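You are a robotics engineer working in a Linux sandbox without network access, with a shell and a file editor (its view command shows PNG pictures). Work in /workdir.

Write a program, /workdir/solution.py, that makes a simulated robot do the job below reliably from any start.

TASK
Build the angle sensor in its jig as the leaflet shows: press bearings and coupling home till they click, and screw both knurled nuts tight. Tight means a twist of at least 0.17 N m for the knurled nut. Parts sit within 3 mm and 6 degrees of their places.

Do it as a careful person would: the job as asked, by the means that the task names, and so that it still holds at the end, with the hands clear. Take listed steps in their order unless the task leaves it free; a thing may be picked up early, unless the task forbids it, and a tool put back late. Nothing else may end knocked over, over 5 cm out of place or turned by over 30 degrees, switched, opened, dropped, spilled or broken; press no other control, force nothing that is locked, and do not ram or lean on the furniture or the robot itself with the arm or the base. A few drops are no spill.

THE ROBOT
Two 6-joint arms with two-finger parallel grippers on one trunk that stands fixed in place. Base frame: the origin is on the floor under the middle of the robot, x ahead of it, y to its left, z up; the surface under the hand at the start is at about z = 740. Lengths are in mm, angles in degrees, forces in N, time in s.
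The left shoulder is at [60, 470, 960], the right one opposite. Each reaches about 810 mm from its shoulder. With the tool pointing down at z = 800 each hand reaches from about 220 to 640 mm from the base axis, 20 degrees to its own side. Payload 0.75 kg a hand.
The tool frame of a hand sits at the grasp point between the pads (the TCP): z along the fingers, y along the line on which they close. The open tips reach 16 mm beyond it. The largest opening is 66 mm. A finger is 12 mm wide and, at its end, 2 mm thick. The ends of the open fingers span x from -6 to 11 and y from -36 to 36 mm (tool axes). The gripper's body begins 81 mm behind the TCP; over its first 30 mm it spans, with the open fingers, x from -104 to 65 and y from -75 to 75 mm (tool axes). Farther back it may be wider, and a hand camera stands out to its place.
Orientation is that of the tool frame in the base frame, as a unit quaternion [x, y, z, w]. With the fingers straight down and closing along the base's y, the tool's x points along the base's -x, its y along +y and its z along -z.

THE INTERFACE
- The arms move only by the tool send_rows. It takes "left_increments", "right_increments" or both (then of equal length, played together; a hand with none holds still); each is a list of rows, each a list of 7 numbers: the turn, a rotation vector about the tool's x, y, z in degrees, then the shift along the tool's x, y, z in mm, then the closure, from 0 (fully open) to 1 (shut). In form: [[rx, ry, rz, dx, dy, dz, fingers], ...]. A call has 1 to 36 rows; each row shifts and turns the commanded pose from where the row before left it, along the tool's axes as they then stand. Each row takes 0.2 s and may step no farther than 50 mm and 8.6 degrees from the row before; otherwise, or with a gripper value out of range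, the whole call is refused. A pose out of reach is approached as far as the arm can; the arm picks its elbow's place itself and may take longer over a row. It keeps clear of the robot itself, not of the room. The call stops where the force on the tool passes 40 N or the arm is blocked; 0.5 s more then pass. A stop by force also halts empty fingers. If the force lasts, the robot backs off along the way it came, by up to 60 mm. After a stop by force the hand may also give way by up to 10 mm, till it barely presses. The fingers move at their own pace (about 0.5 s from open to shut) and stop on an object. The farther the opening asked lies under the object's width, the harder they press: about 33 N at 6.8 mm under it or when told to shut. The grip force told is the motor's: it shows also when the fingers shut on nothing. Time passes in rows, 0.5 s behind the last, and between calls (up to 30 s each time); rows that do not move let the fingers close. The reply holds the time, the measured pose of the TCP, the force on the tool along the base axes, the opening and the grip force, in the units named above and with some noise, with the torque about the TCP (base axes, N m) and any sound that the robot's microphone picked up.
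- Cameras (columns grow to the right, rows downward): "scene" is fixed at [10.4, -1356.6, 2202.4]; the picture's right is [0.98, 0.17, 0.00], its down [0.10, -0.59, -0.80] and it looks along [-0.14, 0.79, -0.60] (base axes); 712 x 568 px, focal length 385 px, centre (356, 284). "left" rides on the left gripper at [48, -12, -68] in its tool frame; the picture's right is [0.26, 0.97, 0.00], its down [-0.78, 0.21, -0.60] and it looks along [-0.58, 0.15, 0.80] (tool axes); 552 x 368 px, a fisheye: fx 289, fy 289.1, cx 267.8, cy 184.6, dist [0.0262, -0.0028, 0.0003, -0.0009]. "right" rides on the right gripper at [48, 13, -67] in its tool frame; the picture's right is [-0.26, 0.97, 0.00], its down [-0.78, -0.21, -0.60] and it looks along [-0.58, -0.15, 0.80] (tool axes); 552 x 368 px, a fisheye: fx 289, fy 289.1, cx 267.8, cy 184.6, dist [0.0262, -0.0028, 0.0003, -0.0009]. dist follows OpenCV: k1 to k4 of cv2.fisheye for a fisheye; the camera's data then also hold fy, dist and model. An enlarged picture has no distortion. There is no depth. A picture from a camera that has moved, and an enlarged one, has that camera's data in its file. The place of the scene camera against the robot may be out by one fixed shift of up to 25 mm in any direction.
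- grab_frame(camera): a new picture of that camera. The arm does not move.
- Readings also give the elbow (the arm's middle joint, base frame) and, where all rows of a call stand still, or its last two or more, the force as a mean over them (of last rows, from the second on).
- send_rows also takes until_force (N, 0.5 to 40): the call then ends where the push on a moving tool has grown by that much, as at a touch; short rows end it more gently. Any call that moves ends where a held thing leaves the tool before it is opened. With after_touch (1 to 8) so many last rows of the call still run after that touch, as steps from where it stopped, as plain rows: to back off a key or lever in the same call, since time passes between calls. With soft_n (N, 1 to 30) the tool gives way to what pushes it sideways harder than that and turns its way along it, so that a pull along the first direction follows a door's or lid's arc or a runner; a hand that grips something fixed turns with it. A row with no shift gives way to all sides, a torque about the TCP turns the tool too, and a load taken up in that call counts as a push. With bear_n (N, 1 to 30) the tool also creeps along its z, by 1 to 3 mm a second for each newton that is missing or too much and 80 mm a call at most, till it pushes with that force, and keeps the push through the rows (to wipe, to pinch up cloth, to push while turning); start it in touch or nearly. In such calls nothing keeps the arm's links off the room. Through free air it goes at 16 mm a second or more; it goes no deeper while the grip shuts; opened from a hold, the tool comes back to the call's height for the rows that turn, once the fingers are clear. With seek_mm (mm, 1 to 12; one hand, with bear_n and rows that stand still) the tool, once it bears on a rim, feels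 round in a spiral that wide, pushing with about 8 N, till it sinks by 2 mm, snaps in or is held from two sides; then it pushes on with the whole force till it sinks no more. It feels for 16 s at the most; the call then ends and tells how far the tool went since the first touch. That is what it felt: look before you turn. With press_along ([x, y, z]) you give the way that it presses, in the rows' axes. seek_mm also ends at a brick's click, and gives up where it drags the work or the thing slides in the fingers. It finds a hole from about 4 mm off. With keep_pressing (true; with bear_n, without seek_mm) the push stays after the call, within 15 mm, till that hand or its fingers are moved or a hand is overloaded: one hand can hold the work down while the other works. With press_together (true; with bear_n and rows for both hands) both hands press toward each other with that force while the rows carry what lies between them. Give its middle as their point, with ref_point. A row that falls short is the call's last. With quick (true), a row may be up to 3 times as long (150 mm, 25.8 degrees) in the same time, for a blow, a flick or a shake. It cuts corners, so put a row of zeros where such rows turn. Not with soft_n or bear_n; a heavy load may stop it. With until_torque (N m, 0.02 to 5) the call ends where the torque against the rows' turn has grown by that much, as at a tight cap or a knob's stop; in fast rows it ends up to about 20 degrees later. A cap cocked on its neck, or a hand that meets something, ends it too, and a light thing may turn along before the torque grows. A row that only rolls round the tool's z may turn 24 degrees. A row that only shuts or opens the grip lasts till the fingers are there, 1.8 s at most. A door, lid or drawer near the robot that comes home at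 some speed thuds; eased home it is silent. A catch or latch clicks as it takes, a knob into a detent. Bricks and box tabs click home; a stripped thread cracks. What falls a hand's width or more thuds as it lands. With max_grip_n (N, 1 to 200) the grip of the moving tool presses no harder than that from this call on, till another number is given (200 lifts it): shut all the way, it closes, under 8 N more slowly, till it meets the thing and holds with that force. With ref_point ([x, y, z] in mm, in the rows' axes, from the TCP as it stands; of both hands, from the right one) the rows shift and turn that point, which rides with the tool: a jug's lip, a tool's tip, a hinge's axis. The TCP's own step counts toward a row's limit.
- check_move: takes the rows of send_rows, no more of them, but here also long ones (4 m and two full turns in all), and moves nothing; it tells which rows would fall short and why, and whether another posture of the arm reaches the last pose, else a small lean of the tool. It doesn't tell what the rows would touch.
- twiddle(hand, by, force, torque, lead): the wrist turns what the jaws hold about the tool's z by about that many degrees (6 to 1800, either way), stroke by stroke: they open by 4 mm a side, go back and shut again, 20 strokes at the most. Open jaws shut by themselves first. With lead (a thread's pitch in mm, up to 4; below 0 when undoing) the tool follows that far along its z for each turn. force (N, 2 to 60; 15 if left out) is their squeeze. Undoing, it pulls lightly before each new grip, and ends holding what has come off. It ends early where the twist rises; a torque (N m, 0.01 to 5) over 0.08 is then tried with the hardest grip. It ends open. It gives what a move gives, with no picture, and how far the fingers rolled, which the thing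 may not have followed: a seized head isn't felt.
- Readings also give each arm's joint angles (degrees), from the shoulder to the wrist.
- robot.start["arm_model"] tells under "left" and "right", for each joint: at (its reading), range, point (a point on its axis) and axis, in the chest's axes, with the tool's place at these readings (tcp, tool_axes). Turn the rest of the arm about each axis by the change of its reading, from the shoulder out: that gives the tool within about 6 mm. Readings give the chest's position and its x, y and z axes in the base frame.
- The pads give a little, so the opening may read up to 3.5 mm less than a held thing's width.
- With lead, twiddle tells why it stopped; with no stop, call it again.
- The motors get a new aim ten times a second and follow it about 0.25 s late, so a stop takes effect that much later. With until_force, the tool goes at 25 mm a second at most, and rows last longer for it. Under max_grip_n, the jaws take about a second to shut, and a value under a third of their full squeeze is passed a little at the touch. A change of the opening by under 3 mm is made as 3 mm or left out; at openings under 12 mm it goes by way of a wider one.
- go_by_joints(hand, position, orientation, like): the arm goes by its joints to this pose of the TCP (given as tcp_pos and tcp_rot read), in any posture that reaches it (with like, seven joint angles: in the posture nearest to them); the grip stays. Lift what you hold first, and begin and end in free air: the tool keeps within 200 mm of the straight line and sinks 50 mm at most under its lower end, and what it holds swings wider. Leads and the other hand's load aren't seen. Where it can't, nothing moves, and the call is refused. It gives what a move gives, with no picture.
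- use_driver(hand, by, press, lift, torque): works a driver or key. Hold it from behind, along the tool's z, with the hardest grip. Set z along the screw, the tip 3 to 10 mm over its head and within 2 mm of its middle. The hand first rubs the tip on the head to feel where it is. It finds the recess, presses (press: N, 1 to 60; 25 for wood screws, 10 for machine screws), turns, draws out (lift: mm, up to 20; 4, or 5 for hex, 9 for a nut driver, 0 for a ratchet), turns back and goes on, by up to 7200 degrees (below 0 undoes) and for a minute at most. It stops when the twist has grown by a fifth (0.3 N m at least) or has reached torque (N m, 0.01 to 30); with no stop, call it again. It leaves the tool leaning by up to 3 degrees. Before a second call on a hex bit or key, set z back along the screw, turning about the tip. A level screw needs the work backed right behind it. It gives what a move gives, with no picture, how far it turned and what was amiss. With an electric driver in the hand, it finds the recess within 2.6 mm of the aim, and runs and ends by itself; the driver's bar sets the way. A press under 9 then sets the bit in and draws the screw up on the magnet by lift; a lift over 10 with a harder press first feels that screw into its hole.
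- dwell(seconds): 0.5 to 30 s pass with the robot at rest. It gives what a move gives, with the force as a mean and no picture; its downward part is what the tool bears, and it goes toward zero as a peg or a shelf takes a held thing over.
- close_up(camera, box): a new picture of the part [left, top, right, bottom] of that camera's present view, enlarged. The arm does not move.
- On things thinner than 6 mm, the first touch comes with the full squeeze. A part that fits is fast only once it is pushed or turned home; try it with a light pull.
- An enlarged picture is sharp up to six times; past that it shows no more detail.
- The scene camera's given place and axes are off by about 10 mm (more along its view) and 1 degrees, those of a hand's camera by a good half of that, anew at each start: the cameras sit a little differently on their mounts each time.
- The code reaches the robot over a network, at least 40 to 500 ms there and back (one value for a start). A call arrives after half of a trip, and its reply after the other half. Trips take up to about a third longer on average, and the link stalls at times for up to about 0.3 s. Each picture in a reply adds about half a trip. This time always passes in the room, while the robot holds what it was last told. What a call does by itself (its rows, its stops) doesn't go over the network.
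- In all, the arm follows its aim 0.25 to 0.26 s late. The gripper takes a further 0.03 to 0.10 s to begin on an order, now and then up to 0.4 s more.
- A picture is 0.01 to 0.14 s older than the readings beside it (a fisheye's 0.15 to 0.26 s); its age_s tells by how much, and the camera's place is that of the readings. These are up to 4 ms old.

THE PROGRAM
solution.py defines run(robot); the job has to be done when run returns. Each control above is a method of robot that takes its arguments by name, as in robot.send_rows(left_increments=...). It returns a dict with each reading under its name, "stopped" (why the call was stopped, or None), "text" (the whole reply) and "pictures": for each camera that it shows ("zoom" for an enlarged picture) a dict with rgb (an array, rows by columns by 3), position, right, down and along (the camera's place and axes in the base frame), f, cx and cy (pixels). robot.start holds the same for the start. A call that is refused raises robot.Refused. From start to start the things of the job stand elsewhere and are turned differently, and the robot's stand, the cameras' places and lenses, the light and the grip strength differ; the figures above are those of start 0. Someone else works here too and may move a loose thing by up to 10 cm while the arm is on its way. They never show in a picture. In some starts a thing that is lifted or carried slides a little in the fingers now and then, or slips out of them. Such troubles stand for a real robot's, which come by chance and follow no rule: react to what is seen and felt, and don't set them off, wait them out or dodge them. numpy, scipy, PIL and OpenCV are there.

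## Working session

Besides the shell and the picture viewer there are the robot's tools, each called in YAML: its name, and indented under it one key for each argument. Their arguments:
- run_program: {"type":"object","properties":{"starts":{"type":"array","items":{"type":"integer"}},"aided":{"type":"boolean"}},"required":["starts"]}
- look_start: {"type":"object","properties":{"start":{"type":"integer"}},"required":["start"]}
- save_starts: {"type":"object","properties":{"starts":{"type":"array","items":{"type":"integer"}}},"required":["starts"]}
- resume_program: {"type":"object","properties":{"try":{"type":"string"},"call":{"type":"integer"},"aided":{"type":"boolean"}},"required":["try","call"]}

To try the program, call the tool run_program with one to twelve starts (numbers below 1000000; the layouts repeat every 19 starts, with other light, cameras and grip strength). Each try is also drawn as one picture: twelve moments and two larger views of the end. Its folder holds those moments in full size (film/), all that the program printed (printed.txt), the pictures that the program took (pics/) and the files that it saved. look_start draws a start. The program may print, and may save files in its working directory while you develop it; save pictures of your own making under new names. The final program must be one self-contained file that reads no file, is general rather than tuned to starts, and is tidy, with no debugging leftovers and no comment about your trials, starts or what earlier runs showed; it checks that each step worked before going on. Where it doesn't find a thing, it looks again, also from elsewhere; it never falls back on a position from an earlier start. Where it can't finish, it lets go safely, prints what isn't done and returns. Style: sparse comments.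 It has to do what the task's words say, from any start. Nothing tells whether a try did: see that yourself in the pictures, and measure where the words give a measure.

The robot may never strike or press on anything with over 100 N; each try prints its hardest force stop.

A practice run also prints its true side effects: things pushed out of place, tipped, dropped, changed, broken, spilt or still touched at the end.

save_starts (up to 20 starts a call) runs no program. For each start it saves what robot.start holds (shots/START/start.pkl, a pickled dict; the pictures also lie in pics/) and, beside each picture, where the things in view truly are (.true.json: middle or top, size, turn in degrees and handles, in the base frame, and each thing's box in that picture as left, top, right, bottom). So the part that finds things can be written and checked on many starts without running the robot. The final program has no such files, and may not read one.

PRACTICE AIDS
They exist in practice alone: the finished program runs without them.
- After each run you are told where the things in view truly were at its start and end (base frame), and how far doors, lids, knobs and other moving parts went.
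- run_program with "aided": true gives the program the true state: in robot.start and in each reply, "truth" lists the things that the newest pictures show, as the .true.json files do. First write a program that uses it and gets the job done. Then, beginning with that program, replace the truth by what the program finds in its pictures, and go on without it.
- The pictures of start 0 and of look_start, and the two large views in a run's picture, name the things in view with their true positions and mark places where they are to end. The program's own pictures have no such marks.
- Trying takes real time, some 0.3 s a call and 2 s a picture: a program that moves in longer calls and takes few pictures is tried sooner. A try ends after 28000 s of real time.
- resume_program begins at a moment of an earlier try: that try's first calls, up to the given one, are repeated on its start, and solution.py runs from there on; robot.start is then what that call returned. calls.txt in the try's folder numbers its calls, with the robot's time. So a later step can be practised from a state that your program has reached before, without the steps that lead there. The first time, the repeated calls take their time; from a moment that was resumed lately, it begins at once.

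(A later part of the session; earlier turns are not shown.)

```bash
cd /workdir && sed -n 1,420p task.py
```

```text
# Width and middle height of where a part is taken, height of the fingertips over its foot, play of the open fingers.
GRIPS = {'bearing': (30, 4.5, 3.5, 14), 'coil': (25.9, 13, 15, 14), 'rotor': (9.7, 38, 50, 14),
         'collar': (18, 5, 3, 14), 'pillar': (16, 21, 29, 14), 'bridge': (38, 8, 8, 7), 'nut': (25.2, 9, 6, 14),
         'coupling': (24, 10, 3, 14)}
ENDS = {'coil': [5, 21], 'rotor': [55], 'pillar': [7, 35], 'coupling': [5, 15]}
TILTS = (30, 35, 40, 45)
TWO_WAY = ('bearing', 'coil', 'collar', 'pillar')
# The angles by which a fallen part can come to rest tipped.
TIPS = {'bearing': [90], 'coil': [90], 'rotor': [32.5, 60, 90, 111], 'collar': [90], 'pillar': [90], 'bridge': [],
        'nut': [90, 180], 'coupling': [90, 180]}
# How the rotor can lean on the coils when it is not in its bearing.
LEANS = [spin(a) @ pose((x, 0, 10)) @ tipped(tip) for a in range(0, 360, 15) for x, tip in ((-4, 17), (-9, 30))]
SHAFT = {'rotor': ((0, 0, 2), [9]), 'collar': ((0, 0, 31), [72])}
TIDY, FALLEN = [2, 2, 0.2, 0.1, 0.1, 2], [3, 3, 2.5, 6, 6, 5]
PATCHES = lattice(np.arange(255, 760, 37.5), np.arange(-525, 526, 37.5), [0])


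class Part:
    """A part is 'loose', 'held', 'missing' or 'mounted'; T is its pose on the fixture named by frame."""

    def __init__(self, kind, tray, at):
        self.kind, self.shape, self.tray, self.frame, self.T = kind, SHAPES[kind], tray, tray, pose(at)
        self.width, self.middle, self.low, self.play = GRIPS[kind]
        self.state, self.doubt, self.colour, self.shades = 'loose', TIDY, None, np.zeros((0, 3))
        self.leads, self.mirages, self.either_way = [], [], kind in TWO_WAY
        self.points = np.r_[self.shape.edges(np.array([999.0, 0, 0]))[0], np.zeros((1, 3))]
        self.height = self.points[:, 2].max()
        self.reversed = up(self.height) @ tipped(180)

    def resting(self, tip):
        """Its pose on a flat top when tipped by this angle, with its middle over the origin."""
        T = tipped(tip) @ up(-self.height / 2)
        return up(-apply(T, self.points)[:, 2].min()) @ T

    def loose_grasps(self, heights):
        grasps = [loose_grasp(tilt, height) for height, tilt in lattice(heights, range(-180, 180, 10))]
        if self.kind == 'bearing':
            shallow = [grasp_pose(0, tilt, low) for low, tilt in lattice((2.7, 4.7), (30, 40, 50, 60))]
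            grasps += shallow + [self.reversed @ grasp for grasp in shallow]
        return grasps

    def lose(self, T):
        """It could not be taken at T, so it may only have seemed to be there."""
        self.state, self.mirages = 'missing', self.mirages + [T[:3, 3]]

    def has_room(self, T, others):
        return clearance(apply(up(4) @ T, self.points), others) > -2

    def sits(self, at):
        """Whether it sits on the plate at this place."""
        off, upright = self.T[:3, 3] - at, self.T[2, 2] > np.cos(np.radians(5.5))
        return self.frame == 'plate' and upright and np.hypot(*off[:2]) < 3 and off[2] < 2.2


class Bench:
    """What stands where, as the hands' cameras show it."""

    def __init__(self, robot):
        self.robot = robot
        self.left, self.right = Hand(robot, 'left', 'coil tray'), Hand(robot, 'right', 'kit tray')
        self.parts = [Part(kind, tray, at) for tray, items in TRAYS.items() for kind, at in items]

    def standing(self, frame, but=None):
        return [p for p in self.parts if p.frame == frame and p.state in ('loose', 'mounted') and p is not but]

    def mounted(self, kind):
        return [p for p in self.parts if p.kind == kind and p.state == 'mounted']

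    def things(self, frame, but=None):
        return [(SHAPES[frame], np.eye(4))] + [(p.shape, p.T) for p in self.standing(frame, but)]

    def around(self, hand, but=None):
        """All that stands in a hand's half of the bench, in the base frame."""
        return ([(s, hand.place(frame) @ T) for frame in hand.places for s, T in self.things(frame, but)]
                + [(SHAPES['jig'], hand.place('plate')), (SHAPES['bench and trunk'], up(self.level(hand)))])

    def level(self, hand):
        return hand.place(hand.tray)[2, 3] - TRAY_Z + TABLE_Z

    def where(self, hand, part):
        return hand.place(part.frame) @ part.T

    def ground(self, hand, P):
        """Height of what lies under these points."""
        tray, plate = (hand.place(frame)[2, 3] for frame in (hand.tray, 'plate'))
        z = np.full(len(P), self.level(hand))
        tops = [(hand.tray, hand.tray, tray), ('jig', 'plate', plate - PLATE_Z + JIG_Z), ('plate', 'plate', plate)]
        tops += [('bridge', 'plate', plate + bridge.T[2, 3] + 8) for bridge in self.mounted('bridge')]
        for name, frame, top in tops:
            z[(np.abs(apply(inv(hand.place(frame)), P)[:, :2]) < HALF_SIZE[name]).all(1)] = top
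        return z

    def sight(self, hand, view, frame, but=None):
        hiding = [(but.shape, but.T)] if but and but.frame == frame and but.state != 'held' else []
        return hand.sight(view, frame, self.things(frame, but), hiding=hiding)

    def look(self, hand, but=None):
        """Takes a picture of the plate and of what the hand holds."""
        for _ in range(3):
            view = hand.snap()
            if hand.load:
                if hand.gap < 3:
                    raise Trouble('a part has slipped out of the fingers')
                hand.see_load(view)
            if self.sight(hand, view, 'plate', but):
                return view
            hand.loosen('plate', 2, 1)
        raise Trouble('the plate does not look as it should')

    def check_rotor(self, hand, view):
        """Till the bridge holds it, a knock can push the rotor over."""
        for rotor in [] if self.mounted('bridge') else self.mounted('rotor'):
            spread, others = [0.5, 0.5, 0.5, 1.5, 1.5, 1], self.around(hand, rotor)
            if hand.see(view, rotor.shape, self.where(hand, rotor), spread, others, 5).proof < -3:
                raise Toppled

    def colour(self, hand, view, coil, T):
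        """The colour of the flanges of a coil at T, or None if too little of them shows."""
        W, a = hand.world_in(view), np.arange(24) * np.pi / 12
        rings = [np.c_[r * np.cos(a), r * np.sin(a), z + 0 * a] for r, z in ((9, 26), (9, 0), (13, 24), (13, 2))]
        P = apply(W @ T, np.concatenate(rings))
        things = [(s, W @ B) for s, B in self.around(hand, coil) + [(coil.shape, T)]] + hand.blockers()
        P = P[view.inside(view.project(P)) & ~hidden(np.zeros(3), P, things, -0.15)]
        if len(P) < 15:
            return None
        r, g, b = np.median(view.sample(view.project(P)[None])[0], 0)
        print('  colour', r, g, b)  # DEV
        return 'blue' if b > r else 'yellow' if g - b > 0.45 * (r - b) else 'red'

    def shades(self, hand, view, part, T):
        """The colours that show within the outline of a part at T, as two hues and a brightness."""
        W, middle = hand.world_in(view), np.array([0, 0, part.height / 2])
        P = apply(W @ T, middle + 0.8 * (part.points - middle))
        things = [(s, W @ B) for s, B in self.around(hand, part)] + hand.blockers()
        P = P[view.inside(view.project(P)) & ~hidden(np.zeros(3), P, things, -0.15)]
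        rgb = view.sample(view.project(P)[None])[0] if len(P) >= 30 else np.zeros((0, 3))
        return np.log(rgb + 20) @ [[1, 0, 0.08], [-1, 1, 0.08], [0, -1, 0.08]]

    def resembles(self, hand, view, part, T):
        """The share of the colours at T that the part has shown before."""
        shades = self.shades(hand, view, part, T)
        if not len(shades) or part.kind == 'coil' and part.colour not in (None, self.colour(hand, view, part, T)):
            return 0
        if not len(part.shades):
            return 1
        return np.mean(np.percentile(np.linalg.norm(shades[:, None] - part.shades, axis=-1), 6, axis=1) < 0.2)

    def survey(self, hand):
        """Finds the camera's seat, the hand's tray and the plate, and learns the arm's errors."""
        s = hand.sign
        for x, y, heading in (410, 280, -10), (450, 330, 0), (380, 240, -25), (470, 250, -15):
            hand.jump(tool_pose((x, y * s, 1020), heading * s, 0))
            hand.move(tool_pose((x, y * s, 1015), heading * s, 0))
            tray_view = hand.snap()
            if hand.find_mount(tray_view) > 0.3 and hand.scan(
                    tray_view, hand.tray, self.things(hand.tray), (540, 280 * s, TRAY_Z), (170, 130)):
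                break
        else:
            raise Trouble('the %s cannot be found' % hand.tray)
        for x, y, z, heading in (430, 110, 950, -44), (450, 40, 960, -20), (400, 80, 1000, -30):
            hand.move(tool_pose((x, y * s, z), heading * s, 15))
            plate_view = hand.snap()
            if hand.scan(plate_view, 'plate', self.things('plate'), (540, 0, PLATE_Z), (60, 60)):
                break
        else:
            raise Trouble('the stator plate cannot be found')
        for part in self.standing(hand.tray):
            part.shades = self.shades(hand, tray_view, part, self.where(hand, part))
            if part.kind == 'coil':
                part.colour = self.colour(hand, tray_view, part, self.where(hand, part))
        hand.first_views = [tray_view, plate_view]
        for x, y, heading in (-70, 10, -10), (-20, 70, -80):
            hand.move(tool_pose(hand.place('plate')[:3, 3] + (x, y * s, 125), heading * s, 35))
            hand.first_views.append(self.look(hand))

    def candidates(self, hand, view, part, tip):
        """The likeliest poses in a picture of a part that rests on the bench, tipped by this angle."""
        W, things, rest, found = hand.world_in(view), [(part.shape, np.eye(4))], part.resting(tip), []
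        eye, way = inv(W)[:3, 3], W[2, :3]
        focus = eye + way * (TABLE_Z - eye[2]) / way[2]
        yaws = (range(0, 180, 3) if part.kind == 'bridge' else [0] if tip % 180 == 0
                else range(0, 180 if part.kind in TWO_WAY else 360, 10))
        fine = np.arange(-17.5, 18, 2.5)
        taken = [self.where(hand, p)[:2, 3] for frame in hand.places for p in self.standing(frame, part)]
        for patch in PATCHES[np.hypot(*(PATCHES - focus)[:, :2].T) < 220]:
            spots, best = patch + lattice(fine, fine, [0]), []
            for at in taken:
                spots = spots[np.hypot(*(spots[:, :2] - at).T) > 12]
            for yaw in yaws if len(spots) else ():
                ends = apply(spin(yaw), [(0, y, 0) for y in ((-70, 0, 70) if part.kind == 'bridge' else (0,))])
                spots[:, 2] = np.max([self.ground(hand, spots + end) for end in ends], 0)
                middle = spots.mean(0)
                P, across = outline(view, things, W @ yawed(middle, yaw) @ rest, (), 100)
                if P is None:
                    break
                score = likeness(view, P + ((spots - middle) @ W[:3, :3].T)[:, None], across)
                best.append((score.max(), yawed(spots[score.argmax()], yaw) @ rest))
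            found += sorted(best, key=lambda f: -f[0])[:2]
        return [T for _, T in sorted(found, key=lambda f: -f[0])[:12]]

    def was_there(self, hand, part, T):
        """How well the first pictures match a part at T, where none of them stood."""
        stood = [(SHAPES[kind], hand.place(hand.tray) @ pose(at)) for kind, at in TRAYS[hand.tray]]
        if T[2, 2] > 0.95 and any(s is part.shape and np.linalg.norm((B - T)[:3, 3]) < 15 for s, B in stood):
            return 0
        return max(hand.see(view, part.shape, T, [1] * 6, stood, 3).share for view in hand.first_views)

    def leaning(self, hand, view, part, match):
        """Clearly better matches than a faint one, for a part that leans against something."""
        eye, middle = inv(hand.world_in(view))[:3, 3], apply(match.T, (0, 0, part.height / 2))
        floor, others, fits = self.ground(hand, middle[None])[0], self.around(hand, part), []
        for tip in (20, 45, 70, 110, 135, 160) if match.share < 0.53 else ():
            rest = part.resting(tip)
            z = floor + apply(rest, (0, 0, part.height / 2))[2]
            x, y, _ = eye + (middle - eye) * (z - eye[2]) / (middle[2] - eye[2])
            fits += [hand.see(view, part.shape, yawed((x, y, floor), yaw) @ rest, FALLEN, others, 5)
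                     for yaw in range(0, 360, 30)]
        return [f for f in fits if f.share > max(match.share + 0.1, 0.5) and part.has_room(f.T, others)]

    def spot(self, hand, view, part, places):
        """The best match for a missing part in one picture: at one of its own places, or anywhere that is free."""
        others, matches, options, seen = self.around(hand, part), [], [(0, None)], []
        strays = [T for tip in [0] + TIPS[part.kind] for T in self.candidates(hand, view, part, tip)]
        for k, guess in enumerate(places + strays):
            match = hand.see(view, part.shape, guess, FALLEN, others, 5)
            if match.share > 0.25:
                match = hand.see(view, part.shape, match.T, FALLEN, others, 4)
            nested = k < len(places) and np.hypot(*(match.T - guess)[:2, 3]) < 3.5
            if match.share > 0.3 and (nested or part.has_room(match.T, others)):
                matches.append((match, nested))
        for match, _ in sorted(matches, key=lambda m: -m[0].proof)[:3]:
            matches += [(leaning, False) for leaning in self.leaning(hand, view, part, match)]
        for (T, share, _, _), nested in sorted(matches, key=lambda m: -m[0].proof):
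            middle = apply(T, (0, 0, part.height / 2))
            if all(np.linalg.norm(middle - p) > 15 for p in seen):
                seen.append(middle)
                like, old = self.resembles(hand, view, part, T), self.was_there(hand, part, T)
                print('  option share %.2f like %.2f old %.2f' % (share, like, old), nested, middle, T[:3, 2])  # DEV
                if like > 0.1 and sum(np.linalg.norm(T[:3, 3] - p) < 8 for p in part.mirages) < 2:
                    options.append((share + 0.05 * nested + 0.1 * (like - 1) - max(0, old - 0.15), T))
        return max(options, key=lambda o: o[0])

    def examine(self, hand, view, part):
        """Refines a part's pose. One that has fallen may lie well off it, or the other way round."""
        guesses, others = [self.where(hand, part)], self.around(hand, part)
        if part.doubt == FALLEN:
            guesses += [guesses[0] @ part.reversed] * (part.kind not in TWO_WAY)
            guesses = [pose(shift) @ T for T in guesses for shift in lattice((-4, 0, 4), (-4, 0, 4), (-3, 0, 3))]
        return max((hand.see(view, part.shape, T, part.doubt, others) for T in guesses), key=lambda m: m.proof)

    def recount(self, hand, view, missing):
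        """Where a part is missing, the tray and other parts may have been pushed aside as well."""
        tray, plate = (self.sight(hand, view, frame, missing) for frame in (hand.tray, 'plate'))
        if not tray:
            hand.loosen(hand.tray, 6, 2)
            tray = self.sight(hand, view, hand.tray, missing)
        if not tray and not plate:
            hand.scan(view, hand.tray, self.things(hand.tray), hand.place(hand.tray)[:3, 3], (120, 120))
        for part in self.standing(hand.tray):
            if hand.see(view, part.shape, self.where(hand, part), TIDY, self.around(hand, part), 4).proof < -2:
                part.doubt = FALLEN
                T, share, _, _ = self.examine(hand, view, part)
                print('  recount', part.kind, share, T[:3, 3], self.where(hand, part)[:3, 3])  # DEV
                if share > 0.45:
                    part.T = inv(hand.place(part.frame)) @ T
                else:
                    part.state = 'missing'

    def peer(self, hand, near):
        """Takes a picture of the bench round a point."""
        shoulder, near = hand.chain.points[1], np.clip(near, PATCHES.min(0), PATCHES.max(0))
        way = np.array([near[0], hand.sign * max(hand.sign * near[1], -80)]) - shoulder[:2]
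        far = np.clip(np.linalg.norm(way), 360, 800)
        tilt = max(0, (far - 580) / 8)
        at = shoulder[:2] + way / np.linalg.norm(way) * (far - 45 - 4.5 * tilt)
        hand.travel(tool_pose((*at, 895), heading_of(way), tilt), SAFE_Z)
        if hand.closure:
            hand.grip(66)
        return hand.snap()

    def find(self, hand, part, seats):
        """Searches for a missing part from one place after another; a faint match is looked at again."""
        last = self.where(hand, part)[:3, 3]
        part.leads = [last] + [p for p in part.leads if np.hypot(*(p - last)[:2]) > 50]
        rings = [apply(spin(a), (r, 0, 0)) for r, step in ((0, 360), (90, 90), (190, 45)) for a in range(0, 360, step)]
        for near in [lead + shift for shift in rings for lead in part.leads]:
            faint = None
            for _ in range(2):
                view = self.peer(hand, near)
                self.recount(hand, view, part)
                places = [self.where(hand, part)] + [hand.place('plate') @ seat for seat in seats]
                score, T = self.spot(hand, view, part, places)
                print('found', part.kind, score, T is not None and (T[:3, 3], T[:3, 2]), hand.robot.base + len(hand.robot.log) - 1)  # DEV
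                if score > 0.53 or score > 0.38 and faint is not None and np.linalg.norm(T[:3, 3] - faint) < 8:
                    part.frame = min(hand.places, key=lambda name: np.linalg.norm(hand.place(name)[:3, 3] - T[:3, 3]))
                    part.T, part.state, part.doubt = inv(hand.place(part.frame)) @ T, 'loose', FALLEN
                    part.either_way = part.kind in TWO_WAY
                    return
                if score < 0.3:
                    break
                faint = T[:3, 3]
                near = faint + (25, 25 * hand.sign, 0) * np.sign(faint - near)
        raise Lost('the %s cannot be found' % part.kind)


class Job(Bench):
    def __init__(self, robot):
        super().__init__(robot)
        self.busy = None

    def aside(self, hand):
        return tool_pose((400, 290 * hand.sign, 960), -15 * hand.sign, 15)

    def park(self, hand):
        hand.travel(self.aside(hand), SAFE_Z + 15)

    def begin(self):
        for hand in self.left, self.right:
            hand.jump(self.aside(hand))
        for hand in self.right, self.left:
            self.persist(self.use(hand), self.survey)

    def use(self, hand):
        """Clears the middle of the bench for this hand."""
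        if self.busy not in (None, hand):
            self.persist(self.busy, self.park)
        self.busy = hand
        return hand

    def plan(self, hand, part, at, rise):
        """The grasp that leaves most room both where a part is and at its seat, after its merit."""
        things, options, here = self.around(hand, part), [], self.where(hand, part)
        upright = here[2, 2] > 0.95
        allowed = np.ones((len(HEADINGS),) * 2, bool)
        if part.kind == 'bridge':
            allowed = ((HEADINGS[:, None] - HEADINGS) % 180 == 0) & (np.abs(np.sin(np.radians(HEADINGS))) < 0.8)
        flips = [np.eye(4)] + [part.reversed] * (part.either_way and not upright)
        for tilt in TILTS if upright else TILTS + (50,):
            grasp = grasp_pose(0, tilt, part.low, 1 if upright else 4)
            give = merits(hand, hand.place('plate') @ pose(at), grasp, part.width + 5, things, rise)
            for flip in flips:
                take = merits(hand, here @ flip, grasp, part.width + part.play, things)[:, None]
                least = np.minimum(take, give)
                score = np.where(allowed, least + 0.2 * (take + give) * (least > 0), -99).max(1)
                options.append((score.max(), flip, spin(HEADINGS[score.argmax()]) @ grasp))
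        score, flip, grasp = max(options, key=lambda o: o[0])
        part.T = part.T @ flip
        print('plan', part.kind, '%.2f' % score, self.where(hand, part)[:3, 3], (self.where(hand, part) @ grasp)[:3, 2])  # DEV
        return score, grasp

    def rests(self, hand, part):
        """Poses in which to put a part down on a free patch, the handiest first."""
        things, reach = self.around(hand, part), np.hypot(*part.points[:, :2].T).max() + part.height / 2
        spots = apply(hand.place(hand.tray), lattice(np.arange(-240, 241, 15), np.arange(-180, 181, 15), [0]))
        spots[:, 2] = self.ground(hand, spots)
        disc = np.array([apply(spin(a), (r, 0, 5)) for a in range(0, 360, 20) for r in (reach, reach / 2)])
        for spot in spots[np.argsort(np.linalg.norm(spots - (440, 280 * hand.sign, 0), axis=1))]:
            if np.ptp(self.ground(hand, spot + disc)) == 0 and clearance(spot + disc, things) > 25:
                home = heading_of(hand.chain.points[1] - spot)
                turns = [] if part.kind == 'bridge' else sorted(range(-150, 181, 30), key=abs)
                lying = [yawed(spot, home + turn) @ part.resting(90) for turn in turns]
                return [pose(spot)] + lying + [pose(spot) @ part.reversed] * (part.kind == 'bearing')
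        raise Lost('there is no room to put down the %s' % part.kind)

    def best_rest(self, hand, part, rests, grasp):
        """The rank and the pose of the first of these rests that a grasp allows."""
        for rank, rest in enumerate(rests):
            scores = merits(hand, rest, grasp, part.width + part.play, self.around(hand, part), headings=HEADINGS[::2])
            if scores.max() > 1:
                return rank, rest @ spin(HEADINGS[::2][scores.argmax()])
        return len(rests), None

    def turn_over(self, hand, part, colour):
        """Brings a part that lies awkwardly into a handier pose. In a tight place it may be taken by an end."""
        rests, options, here = self.rests(hand, part), [], self.where(hand, part)
        for play, ends in (part.play, []), (5, ENDS.get(part.kind, [])):
            for grasp in part.loose_grasps([part.middle] + ends):
                take = merits(hand, here, grasp, part.width + play, self.around(hand))
                if take.max() > -1:
                    take = np.minimum(take, merits(hand, here, grasp, part.width, self.around(hand, part)))
                if take.max() > -1:
                    rank, _ = self.best_rest(hand, part, rests, grasp)
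                    cost = rank + 2 * (rank > 0) - min(take.max(), 3)
                    options.append((cost, spin(HEADINGS[take.argmax()]) @ grasp))
            if options:
                print('turn over', play, min(o[0] for o in options), (here @ min(options, key=lambda o: o[0])[1])[:3, 2])  # DEV
                self.pick(hand, part, min(options, key=lambda o: o[0])[1], play, colour)
                return self.put_down(hand, part)
        part.lose(here)
        raise Trouble('there is no way to take the %s' % part.kind)

    def pick(self, hand, part, grasp, play, colour):
        """Takes a part and lifts it."""
        hand.closure = hand.closure_for(part.width + play)
        hand.travel(up(45) @ self.where(hand, part) @ grasp, SAFE_Z)
        for height in (14, 0):
            view = hand.snap()
            self.sight(hand, view, part.frame, part)
            planned, (T, share, _, _) = self.where(hand, part), self.examine(hand, view, part)
            print('  examine %.2f' % share, untwist(inv(planned) @ T))  # DEV
            if share < 0.2 + 0.14 * part.shape.contrast:
                part.lose(planned)
                raise Trouble('the %s is not where it was' % part.kind)
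            part.T = inv(hand.place(part.frame)) @ T
            if np.linalg.norm(untwist(inv(planned) @ T)[3:]) > 12:
                raise Trouble('the %s lies otherwise than it seemed' % part.kind)
            if part.kind == 'coil':
                part.colour = self.colour(hand, view, part, T) or colour
                if part.colour != colour:
                    raise Trouble('this coil is %s' % part.colour)
            part.shades = np.r_[part.shades, self.shades(hand, view, part, T)]
            hand.move(up(height) @ T @ grasp, 7 + height)
        hand.settle(T @ grasp, 1.3, 1.0, CORNER)
        show(hand, 'down', T @ grasp)  # DEV
        hand.grip(-9)
        show(hand, 'shut', T @ grasp)  # DEV
        if abs(hand.gap - part.width + 1.8) > 2.5:
            hand.grip(part.width + play)
            part.lose(T)
            raise Trouble('the fingers missed the %s' % part.kind)
```

```bash
cd /workdir && sed -n 420,810p task.py; cat main.py
```

```text
            raise Trouble('the fingers missed the %s' % part.kind)
        held = inv(hand.tool) @ T
        held[1, 3] -= apply(held, (0, 0, part.middle))[1]
        hand.load, part.state, part.leads, part.mirages = (part.shape, held), 'held', [], []
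        hand.move(up(15) @ hand.tool, 5, learn=0)
        hand.see_load(hand.snap())

    def over(self, hand, seat, z):
        """The tool's pose that holds the load upright over its seat, with its foot at height z."""
        return hand.place('plate') @ up(z - seat[2, 3]) @ seat @ inv(hand.load[1])

    def foot(self, hand):
        return (inv(hand.place('plate')) @ hand.tool @ hand.load[1])[:3, 3]

    def transport(self, hand, part, goal):
        """Takes the load to this pose, over all that stands on the bench."""
        T = goal @ inv(hand.load[1])
        hang = max(U[2, 3] - apply(U @ hand.load[1], part.points)[:, 2].min() for U in (T, hand.tool))
        hand.travel(T, max(SAFE_Z, 848 + hang))

    def put_down(self, hand, part):
        """Sets the load down on a free patch of the tray or the bench."""
        rests = self.rests(hand, part)
        _, goal = self.best_rest(hand, part, rests, inv(hand.load[1]))
        if goal is None:
            T = tool_pose(rests[0][:3, 3], -15 * hand.sign, 15)
            points = np.r_[apply(hand.load[1], part.points), hand_points(part.width)]
            goal = up(T[2, 3] + 2 - apply(T, points)[:, 2].min()) @ T @ hand.load[1]
        self.transport(hand, part, up(12) @ goal)
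        view = hand.snap()
        hand.see_load(view)
        self.sight(hand, view, hand.tray)
        for depth in (0.5, 1.5, 3):
            hand.move(up(-depth) @ goal @ inv(hand.load[1]), 4, learn=0)
            if (hand.tool @ hand.load[1])[2, 3] < goal[2, 3] + 0.7:
                break
        part.frame, part.T = hand.tray, inv(hand.place(hand.tray)) @ hand.tool @ hand.load[1]
        hand.grip(part.width + part.play)
        hand.load, part.state, part.doubt = None, 'loose', FALLEN
        hand.move(up(30) @ hand.tool, 8, learn=0)

    def carry(self, hand, part, at, top):
        """Brings the load over its seat, turned as suits the way it sits in the fingers. Gives the seat."""
        headings = np.array([0, 180]) if part.kind == 'bridge' else HEADINGS
        for _ in range(3):
            scores = merits(hand, hand.place('plate') @ pose(at) @ up(1.2), inv(hand.load[1]), part.width + 5,
                            self.around(hand), top - at[2] + 20, headings)
            print('  seat merit %.2f' % scores.max())  # DEV
            if scores.max() < -0.7:
                break
            seat = yawed(at, headings[scores.argmax()])
            self.transport(hand, part, hand.place('plate') @ up(top + 20 - at[2]) @ seat)
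            self.look(hand)
            if self.has_room(hand, part, seat):
                return seat
        self.put_down(hand, part)
        raise Trouble('the %s has to be taken anew' % part.kind)

    def has_room(self, hand, part, seat):
        seated = self.over(hand, seat, seat[2, 3] + 1.2)
        return merit(hand, seated, hand_points(part.width + 5), self.around(hand), 0) > -1.2

    def lower(self, hand, seat, z, enough):
        """Lowers the load toward height z, a little harder each time, till it is no higher than enough."""
        extra, back = 0, (hand.chain.points[1] - hand.tool[:3, 3]) * [1, 1, 0]
        for _ in range(4):
            hand.move(pose(0.35 * extra * back / np.linalg.norm(back)) @ self.over(hand, seat, z - extra), 4, learn=0)
            foot = self.foot(hand)
            print('  lower to %.1f extra %.1f' % (z, extra), foot - [*seat[:2, 3], 0], 'F', hand.force)  # DEV
            if np.hypot(*(foot - seat[:3, 3])[:2]) > 4.5:
                break
            if foot[2] < enough:
                return True
            if foot[2] - z + extra > 7.5:
                break
            extra += min(foot[2] - z, 2)
        return False

    def is_upright(self, hand):
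        """A short load turns in the fingers, unfelt, if it lands on the end of its guide."""
        self.look(hand)
        print('  upright', (hand.tool @ hand.load[1])[:3, 2], self.foot(hand))  # DEV
        return (hand.tool @ hand.load[1])[2, 2] > np.cos(np.radians(8))

    def enter(self, hand, part, seat, mouth):
        """Brings the load past a height at which it has to slip onto or into something."""
        for _ in range(6):
            hand.move(self.over(hand, seat, mouth + 5), 10)
            self.check_rotor(hand, self.look(hand))
            if not self.has_room(hand, part, seat):
                raise Trouble('the %s has slid in the fingers' % part.kind)
            hand.settle(self.over(hand, seat, mouth + 5), 0.5, 2, hand.load[1][:3, 3])
            print('  hover', self.foot(hand) - [*seat[:2, 3], 0], hand.reply['clock'])  # DEV
            inside = max(mouth - 4, seat[2, 3])
            if self.lower(hand, seat, inside, inside + 1.5) and (part.kind != 'collar' or self.is_upright(hand)):
                return
            hand.loosen('plate', 0.3, 0.2)
        raise Trouble('the %s would not go in' % part.kind)

    def sink(self, hand, seat):
        """Lowers the load along its guide in short stages, so that it is not wedged hard if it sticks."""
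        z = seat[2, 3]
        while self.foot(hand)[2] > z + 1.2:
            stage = max(self.foot(hand)[2] - 8, z)
            if not self.lower(hand, seat, stage, stage + (1.2 if stage == z else 4)):
                return False
        return True

    def push(self, hand, goal, point):
        """Pushes straight down with a point of the tool, harder and harder, till something clicks."""
        for force in (6, 12, 18, 23, 27, 31, 35, 39):
            if hand.clicked or np.linalg.norm(hand.force) > 35:
                break
            last, aim = hand.aim, hand.bearing_down(hand.joints_for(goal()), force, point)
            hand.send([last + (aim - last) * t for t in (0.5, 1, 1, 1)])
            show(hand, 'push %d' % force, goal()); print('    ', truth(hand, 'coupl'), truth(hand, 'rotor'))  # DEV

    def insert(self, hand, part, seat, mouths):
        """Takes the load down to its seat. One that keeps sticking deep on its guide is never pulled off it."""
        for mouth in mouths:
            self.enter(hand, part, seat, mouth)
        for stalls in range(5):
            if part.kind == 'coupling':
                self.push(hand, lambda: self.over(hand, seat, self.foot(hand)[2] - 0.5), hand.load[1][:3, 3])
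                if hand.clicked:
                    return
            elif self.sink(hand, seat):
                return
            hand.move(self.over(hand, seat, self.foot(hand)[2]), 4, learn=0)
            hand.loosen('plate', 0.3, 0.2)
            self.look(hand)
            foot = self.foot(hand)
            print('  stall', foot - [*seat[:2, 3], 0], untwist(inv(self.over(hand, seat, foot[2])) @ hand.tool)[3:])  # DEV
            if foot[2] > mouths[0] - 4.5 or np.hypot(*(foot - seat[:3, 3])[:2]) > 5:
                self.enter(hand, part, seat, mouths[0])
            elif stalls >= 2:
                return
        raise Trouble('the %s would not go home' % part.kind)

    def release(self, hand, part, seat, top):
        """Lets go of the load on its seat and sees that it sits there."""
        clear = up(np.clip(top - seat[2, 3], 20, 35)) @ self.over(hand, seat, seat[2, 3])
        hand.grip(part.width + 5)
        hand.load, part.state, part.frame, part.T = None, 'missing', 'plate', seat
        for each in self.left, self.right:
            each.loosen('plate', 0.5, 0.3)
        hand.move(clear, 6, learn=0)
        self.inspect(hand, part, seat, top)

    def inspect(self, hand, part, seat, top):
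        view, others = self.look(hand, part), self.around(hand, part)
        fits = [hand.see(view, part.shape, hand.place('plate') @ up(h) @ seat, [1, 1, 1.5, 3, 3, 2], others, 6)
                for h in np.arange(0, top - seat[2, 3] + 3, 4)]
        T, share, _, _ = max([fits[0]._replace(share=fits[0].share + 0.08)] + fits[1:], key=lambda f: f.share)
        print('INSPECT', part.kind, '%.2f' % share, untwist(inv(hand.place('plate') @ seat) @ T), [(t['centre'], t['tilt']) for t in hand.reply.get('truth', []) if part.kind in t['name'] and np.hypot(*(np.array(t['centre'][:2]) - (540, 0) - seat[:2, 3])) < 10])  # DEV
        if share < 0.3:
            raise Trouble('the %s is not on its seat' % part.kind)
        part.state, part.T, part.doubt = 'loose', inv(hand.place('plate')) @ T, FALLEN

    def recover(self, hand, trouble):
        print('Once more, since', trouble)
        for part in self.parts:
            if part.state == 'held' and (hand.clicked or abs(hand.gap - part.width) > 8):
                hand.load, part.state, part.leads = None, 'missing', [hand.tool[:3, 3]]
        if hand.aim is None:
            if 'left the tool' not in str(trouble):
                hand.shunned.append(hand.tool)
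            if not hand.load:
                hand.closure = hand.closure_for(hand.gap + 6)
            hand.regain()
        tell(self, hand)  # DEV

    def persist(self, hand, action, *args):
        """Repeats an action, from wherever things stand, till it works."""
        hand.shunned = []
        for _ in range(12):
            try:
                return action(hand, *args)
            except Trouble as trouble:
                self.recover(hand, trouble)
        raise Lost('it went wrong too often')

    def attempt(self, hand, kind, at, mouths, colour):
        parts = [p for p in self.parts if p.kind == kind and p.state != 'mounted']
        parts = [p for p in parts if p.colour == colour] or [p for p in parts if p.colour is None] or parts
        for part in parts:
            if part.state == 'missing':
                seats = [pose((*at[:2], z)) for z in np.arange(at[2], mouths[0] + 2, 5)]
                self.find(hand, part, seats + LEANS * (kind == 'rotor'))
            if part.state == 'loose' and part.sits(at):
                return part
        part = next((p for p in parts if p.state == 'held'), None)
        if not part:
            parts = [p for p in parts if p.doubt == FALLEN] or parts
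            plans = [(*self.plan(hand, p, at, mouths[0] - at[2] + 20), p) for p in parts]
            score, grasp, part = max(plans, key=lambda o: o[0])
            hand.clicked = False
            if score < -0.5:
                self.turn_over(hand, part, colour)
                raise Trouble('the %s lay awkwardly' % kind)
            self.pick(hand, part, grasp, part.play, colour)
        seat = self.carry(hand, part, at, mouths[0])
        self.insert(hand, part, seat, mouths)
        self.release(hand, part, seat, mouths[0])
        if not part.sits(at):
            raise (Lost if hand.clicked else Trouble)('the %s does not sit right' % kind)
        return part

    def mount(self, kind, at, mouths, colour=None):
        """Puts a part on the plate; mouths are the heights at which it has to find its way."""
        print('== MOUNT', kind, colour, self.busy.reply['clock'], self.robot.base + len(self.robot.log) - 1)  # DEV
        hand = self.use(self.left if kind in dict(TRAYS[self.left.tray]) else self.right)
        for _ in range(3):
            try:
                part = self.persist(hand, self.attempt, kind, at, mouths, colour)
            except Toppled:
                self.reseat_rotor(hand)
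                continue
            part.state, part.T = 'mounted', pose(at)
            return hand, part
        raise Lost('the rotor keeps falling over')

    def reseat_rotor(self, hand):
        print('Once more, since the rotor is out of its bearing')
        self.persist(hand, self.unload)
        stack = [part for kind in SHAFT for part in self.mounted(kind)]
        for part in stack:
            part.state = 'missing'
        for part in stack:
            self.mount(part.kind, *SHAFT[part.kind])

    def press(self, hand, part, gap):
        """Presses a bearing with both fingertips. Gives whether it has clicked."""
        face, things = pose(part.T[:3, 3] + (0, 0, part.height)), self.around(hand)
        _, tilt, heading = max((m, t, h) for t in TILTS for h, m in zip(
            HEADINGS, merits(hand, hand.place('plate') @ face, grasp_pose(0, t, 2.5), gap, things, 20)))
        print('press', _, tilt, heading)  # DEV

        def tips(height):
            return hand.place('plate') @ face @ grasp_pose(heading, tilt, height)

        hand.grip(gap)
        hand.move(tips(22))
        hand.move(tips(5), 8)
        self.look(hand)
        hand.settle(tips(5), 0.7, 2, CORNER)
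        hand.move(tips(-1), 3, learn=0)
        show(hand, 'touch', tips(0))  # DEV
        self.push(hand, lambda: tips(-0.5), CORNER)
        hand.move(tips(15), 5, learn=0)
        hand.loosen('plate', 0.5, 0.3)
        return hand.clicked

    def fit_bearing(self, home, mouths, gap):
        """A bearing's faces look alike, but one that has fallen over does not click: it is turned over."""
        for _ in range(4):
            hand, part = self.mount('bearing', (0, 0, home + 1), mouths)
            if hand.clicked or any(self.persist(hand, self.press, part, gap) for _ in range(3)):
                part.T[2, 3] = home
                return
            print('Once more, since the bearing has not clicked')
            part.T, part.state, part.doubt, part.either_way = up(home) @ part.reversed, 'loose', FALLEN, False
        raise Lost('a bearing does not click')

    def fit_nut(self, stud):
        for _ in range(4):
            _, nut = self.mount('nut', (*stud, 55.6), [59.3])
            hand = self.use(self.left if stud[1] > 0 else self.right)
            keep(self.robot, self, 'nut%d' % (stud[1] > 0))  # DEV
            try:
                return self.persist(hand, self.screw, nut, 50)
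            except Gone:
                hand.grip(nut.width + 9)
                nut.state = 'missing'
        raise Lost('a nut keeps coming off its stud')

    def arc(self, hand, nut, seat):
        """The tilt and the headings, clockwise, of the longest stroke round a nut."""
        place, options = hand.place('plate') @ pose((*nut.T[:2, 3], seat)), []
        for tilt in TILTS:
            free = merits(hand, place, grasp_pose(0, tilt, nut.low), nut.width + 9, self.around(hand, nut), 30) > 1.5
            for run in np.split(HEADINGS, np.flatnonzero(~free)):
                options.append((min(len(run[1:]), 25), -abs(tilt - 34), tilt, run[1:]))
        _, _, tilt, run = max(options, key=lambda o: o[:2])
        if len(run) < 7:
            raise Lost('no room to turn a nut')
        print('arc', tilt, run)  # DEV
        return tilt, run.mean() + np.linspace(0.5, -0.5, 16) * min(np.ptp(run), 120)

    def screw(self, hand, nut, seat):
        """Turns a nut down its stud, stroke by stroke, till the twist shows that it is tight."""
        tilt, arc = self.arc(hand, nut, seat)
        shut, wide, short = 1.0, hand.closure_for(nut.width + 9), arc.mean() + np.linspace(8, -8, 5)

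        def fingers_at(heading, lift=0):
            return hand.place('plate') @ pose(nut.T[:3, 3] + (0, 0, lift)) @ grasp_pose(heading, tilt, nut.low)

        def sweep(headings, closure, lift, learn):
            path = [hand.q] * (1 + (closure != hand.closure))
            for heading in headings:
                path.append(hand.joints_for(fingers_at(heading, lift), path[-1]))
            hand.follow(path[1:], learn, [closure] * (len(path) - 1))

        def turn(headings, closure):
            """Gives the twist at the end. It bears down, the harder while the thread has yet to catch."""
            sag = apply(hand.tool, CORNER)[2] - apply(fingers_at(0), CORNER)[2]
            sweep(headings, closure, np.clip(sag, -3, 0) - (2.5 if nut.T[2, 3] > seat + 4.8 else 1), 0)
            if hand.gap < nut.width - 8:
                raise Gone
            return hand.torque[2]

        def measure():
            view = self.look(hand)
            match = hand.see(view, nut.shape, self.where(hand, nut), [0.4, 0.4, 1.5, 1, 1, 1], self.around(hand, nut))
            print('  nut z %.2f share %.2f' % (nut.T[2, 3], match.share), (inv(hand.place('plate')) @ match.T)[2, 3])  # DEV
            if match.share > 0.35:
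                nut.T[2, 3] = (inv(hand.place('plate')) @ match.T)[2, 3]
            elif nut.T[2, 3] > seat + 4:
                raise Gone

        def go_back(start, end):
            sweep(np.linspace(start, end, 2 + int(abs(end - start) / 8))[1:], wide, 0, 0.3)
            hand.loosen('plate', 0.3, 0.2)

        def probe(start, closure):
            go_back(start, short[0])
            measure()
            hand.settle(fingers_at(short[0]), 1, 1.5, CORNER)
            twist = turn(short[1:], closure)
            hand.grip(nut.width + 9)
            return twist

        hand.closure = wide
        hand.travel(fingers_at(arc[0], 25), SAFE_Z)
        measure()
        hand.move(fingers_at(arc[0]), 7)
        hand.settle(fingers_at(arc[0]), 1, 1.5, CORNER)
        proofs = 0
        for stroke in range(60):
            if stroke % 3 == 0 or not 0.9 < nut.T[2, 3] - seat < 4.8:
                measure()
            for leg in np.split(arc[1:], 5 if nut.T[2, 3] < seat + 0.8 else 1):
                twist = turn(leg, shut)
                print('  leg', stroke, '%.0f z %.2f' % (leg[-1], nut.T[2, 3]), hand.torque, hand.gap)  # DEV
                if twist > 0.2:
                    break
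            else:
                nut.T[2, 3] = max(nut.T[2, 3] - np.ptp(arc) / 360, seat)
                go_back(arc[-1], arc[0])
                continue
            hand.grip(nut.width + 9)
            idle, *firm = probe(leg[-1], wide), probe(short[-1], shut), probe(short[-1], shut)
            print('  TWIST', twist, idle, firm, nut.T[2, 3])  # DEV
            proofs += sum(reading - idle > 0.24 for reading in (twist, *firm))
            if proofs >= (2 if nut.T[2, 3] < seat + 0.8 else 7):
                hand.move(fingers_at(short[-1], 25), 6, learn=0)
                if nut.T[2, 3] > seat + 1.5:
                    raise Lost('a nut binds above its seat')
                nut.T[2, 3] = seat
                return
            go_back(short[-1], arc[0])
        raise Lost('a nut would not get tight')

    def unload(self, hand):
        for part in self.parts:
            if part.state == 'held':
                self.put_down(hand, part)

    def withdraw(self, hand):
        """Puts down what the hand still holds and takes the hand away."""
        if hand.aim is None:
            hand.regain()
        self.unload(hand)
        hand.grip(max(hand.gap, 40))
        self.park(hand)

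    def steps(self):
        coils = [(5, 'red'), (0, 'yellow'), (4, 'blue'), (1, 'blue'), (3, 'yellow'), (2, 'red')]
        return [
            ('first bearing', self.fit_bearing, 0, [4], 20),
            *[(colour + ' coil', self.mount, 'coil', (*POLES[k], 0), [30], colour) for k, colour in coils],
            *[(kind, self.mount, kind, *seat) for kind, seat in SHAFT.items()],
            *[('pillar', self.mount, 'pillar', (*stud, 0), [59.3]) for stud in STUDS],
            ('bridge', self.mount, 'bridge', (0, 0, 42), [72, 59.3]),
            ('second bearing', self.fit_bearing, 50, [72, 54], 22),
            *[('nut', self.fit_nut, stud) for stud in STUDS],
            ('coupling', self.mount, 'coupling', (0, 0, 62), [72]),
        ]
def run(robot):
    job = Job(robot)
    steps = job.steps()
    try:
        job.begin()
        while steps:
            _, action, *args = steps[0]
            action(*args)
            del steps[0]
    except (Lost, robot.Refused) as reason:
        print('Giving up, since', reason)
    try:
        if job.busy:
            job.persist(job.busy, job.withdraw)
    except (Lost, robot.Refused) as reason:
        print('The hand is not clear, since', reason)
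    print('Not done: ' + ', '.join(step[0] for step in steps) if steps else 'The angle sensor is built.')
```

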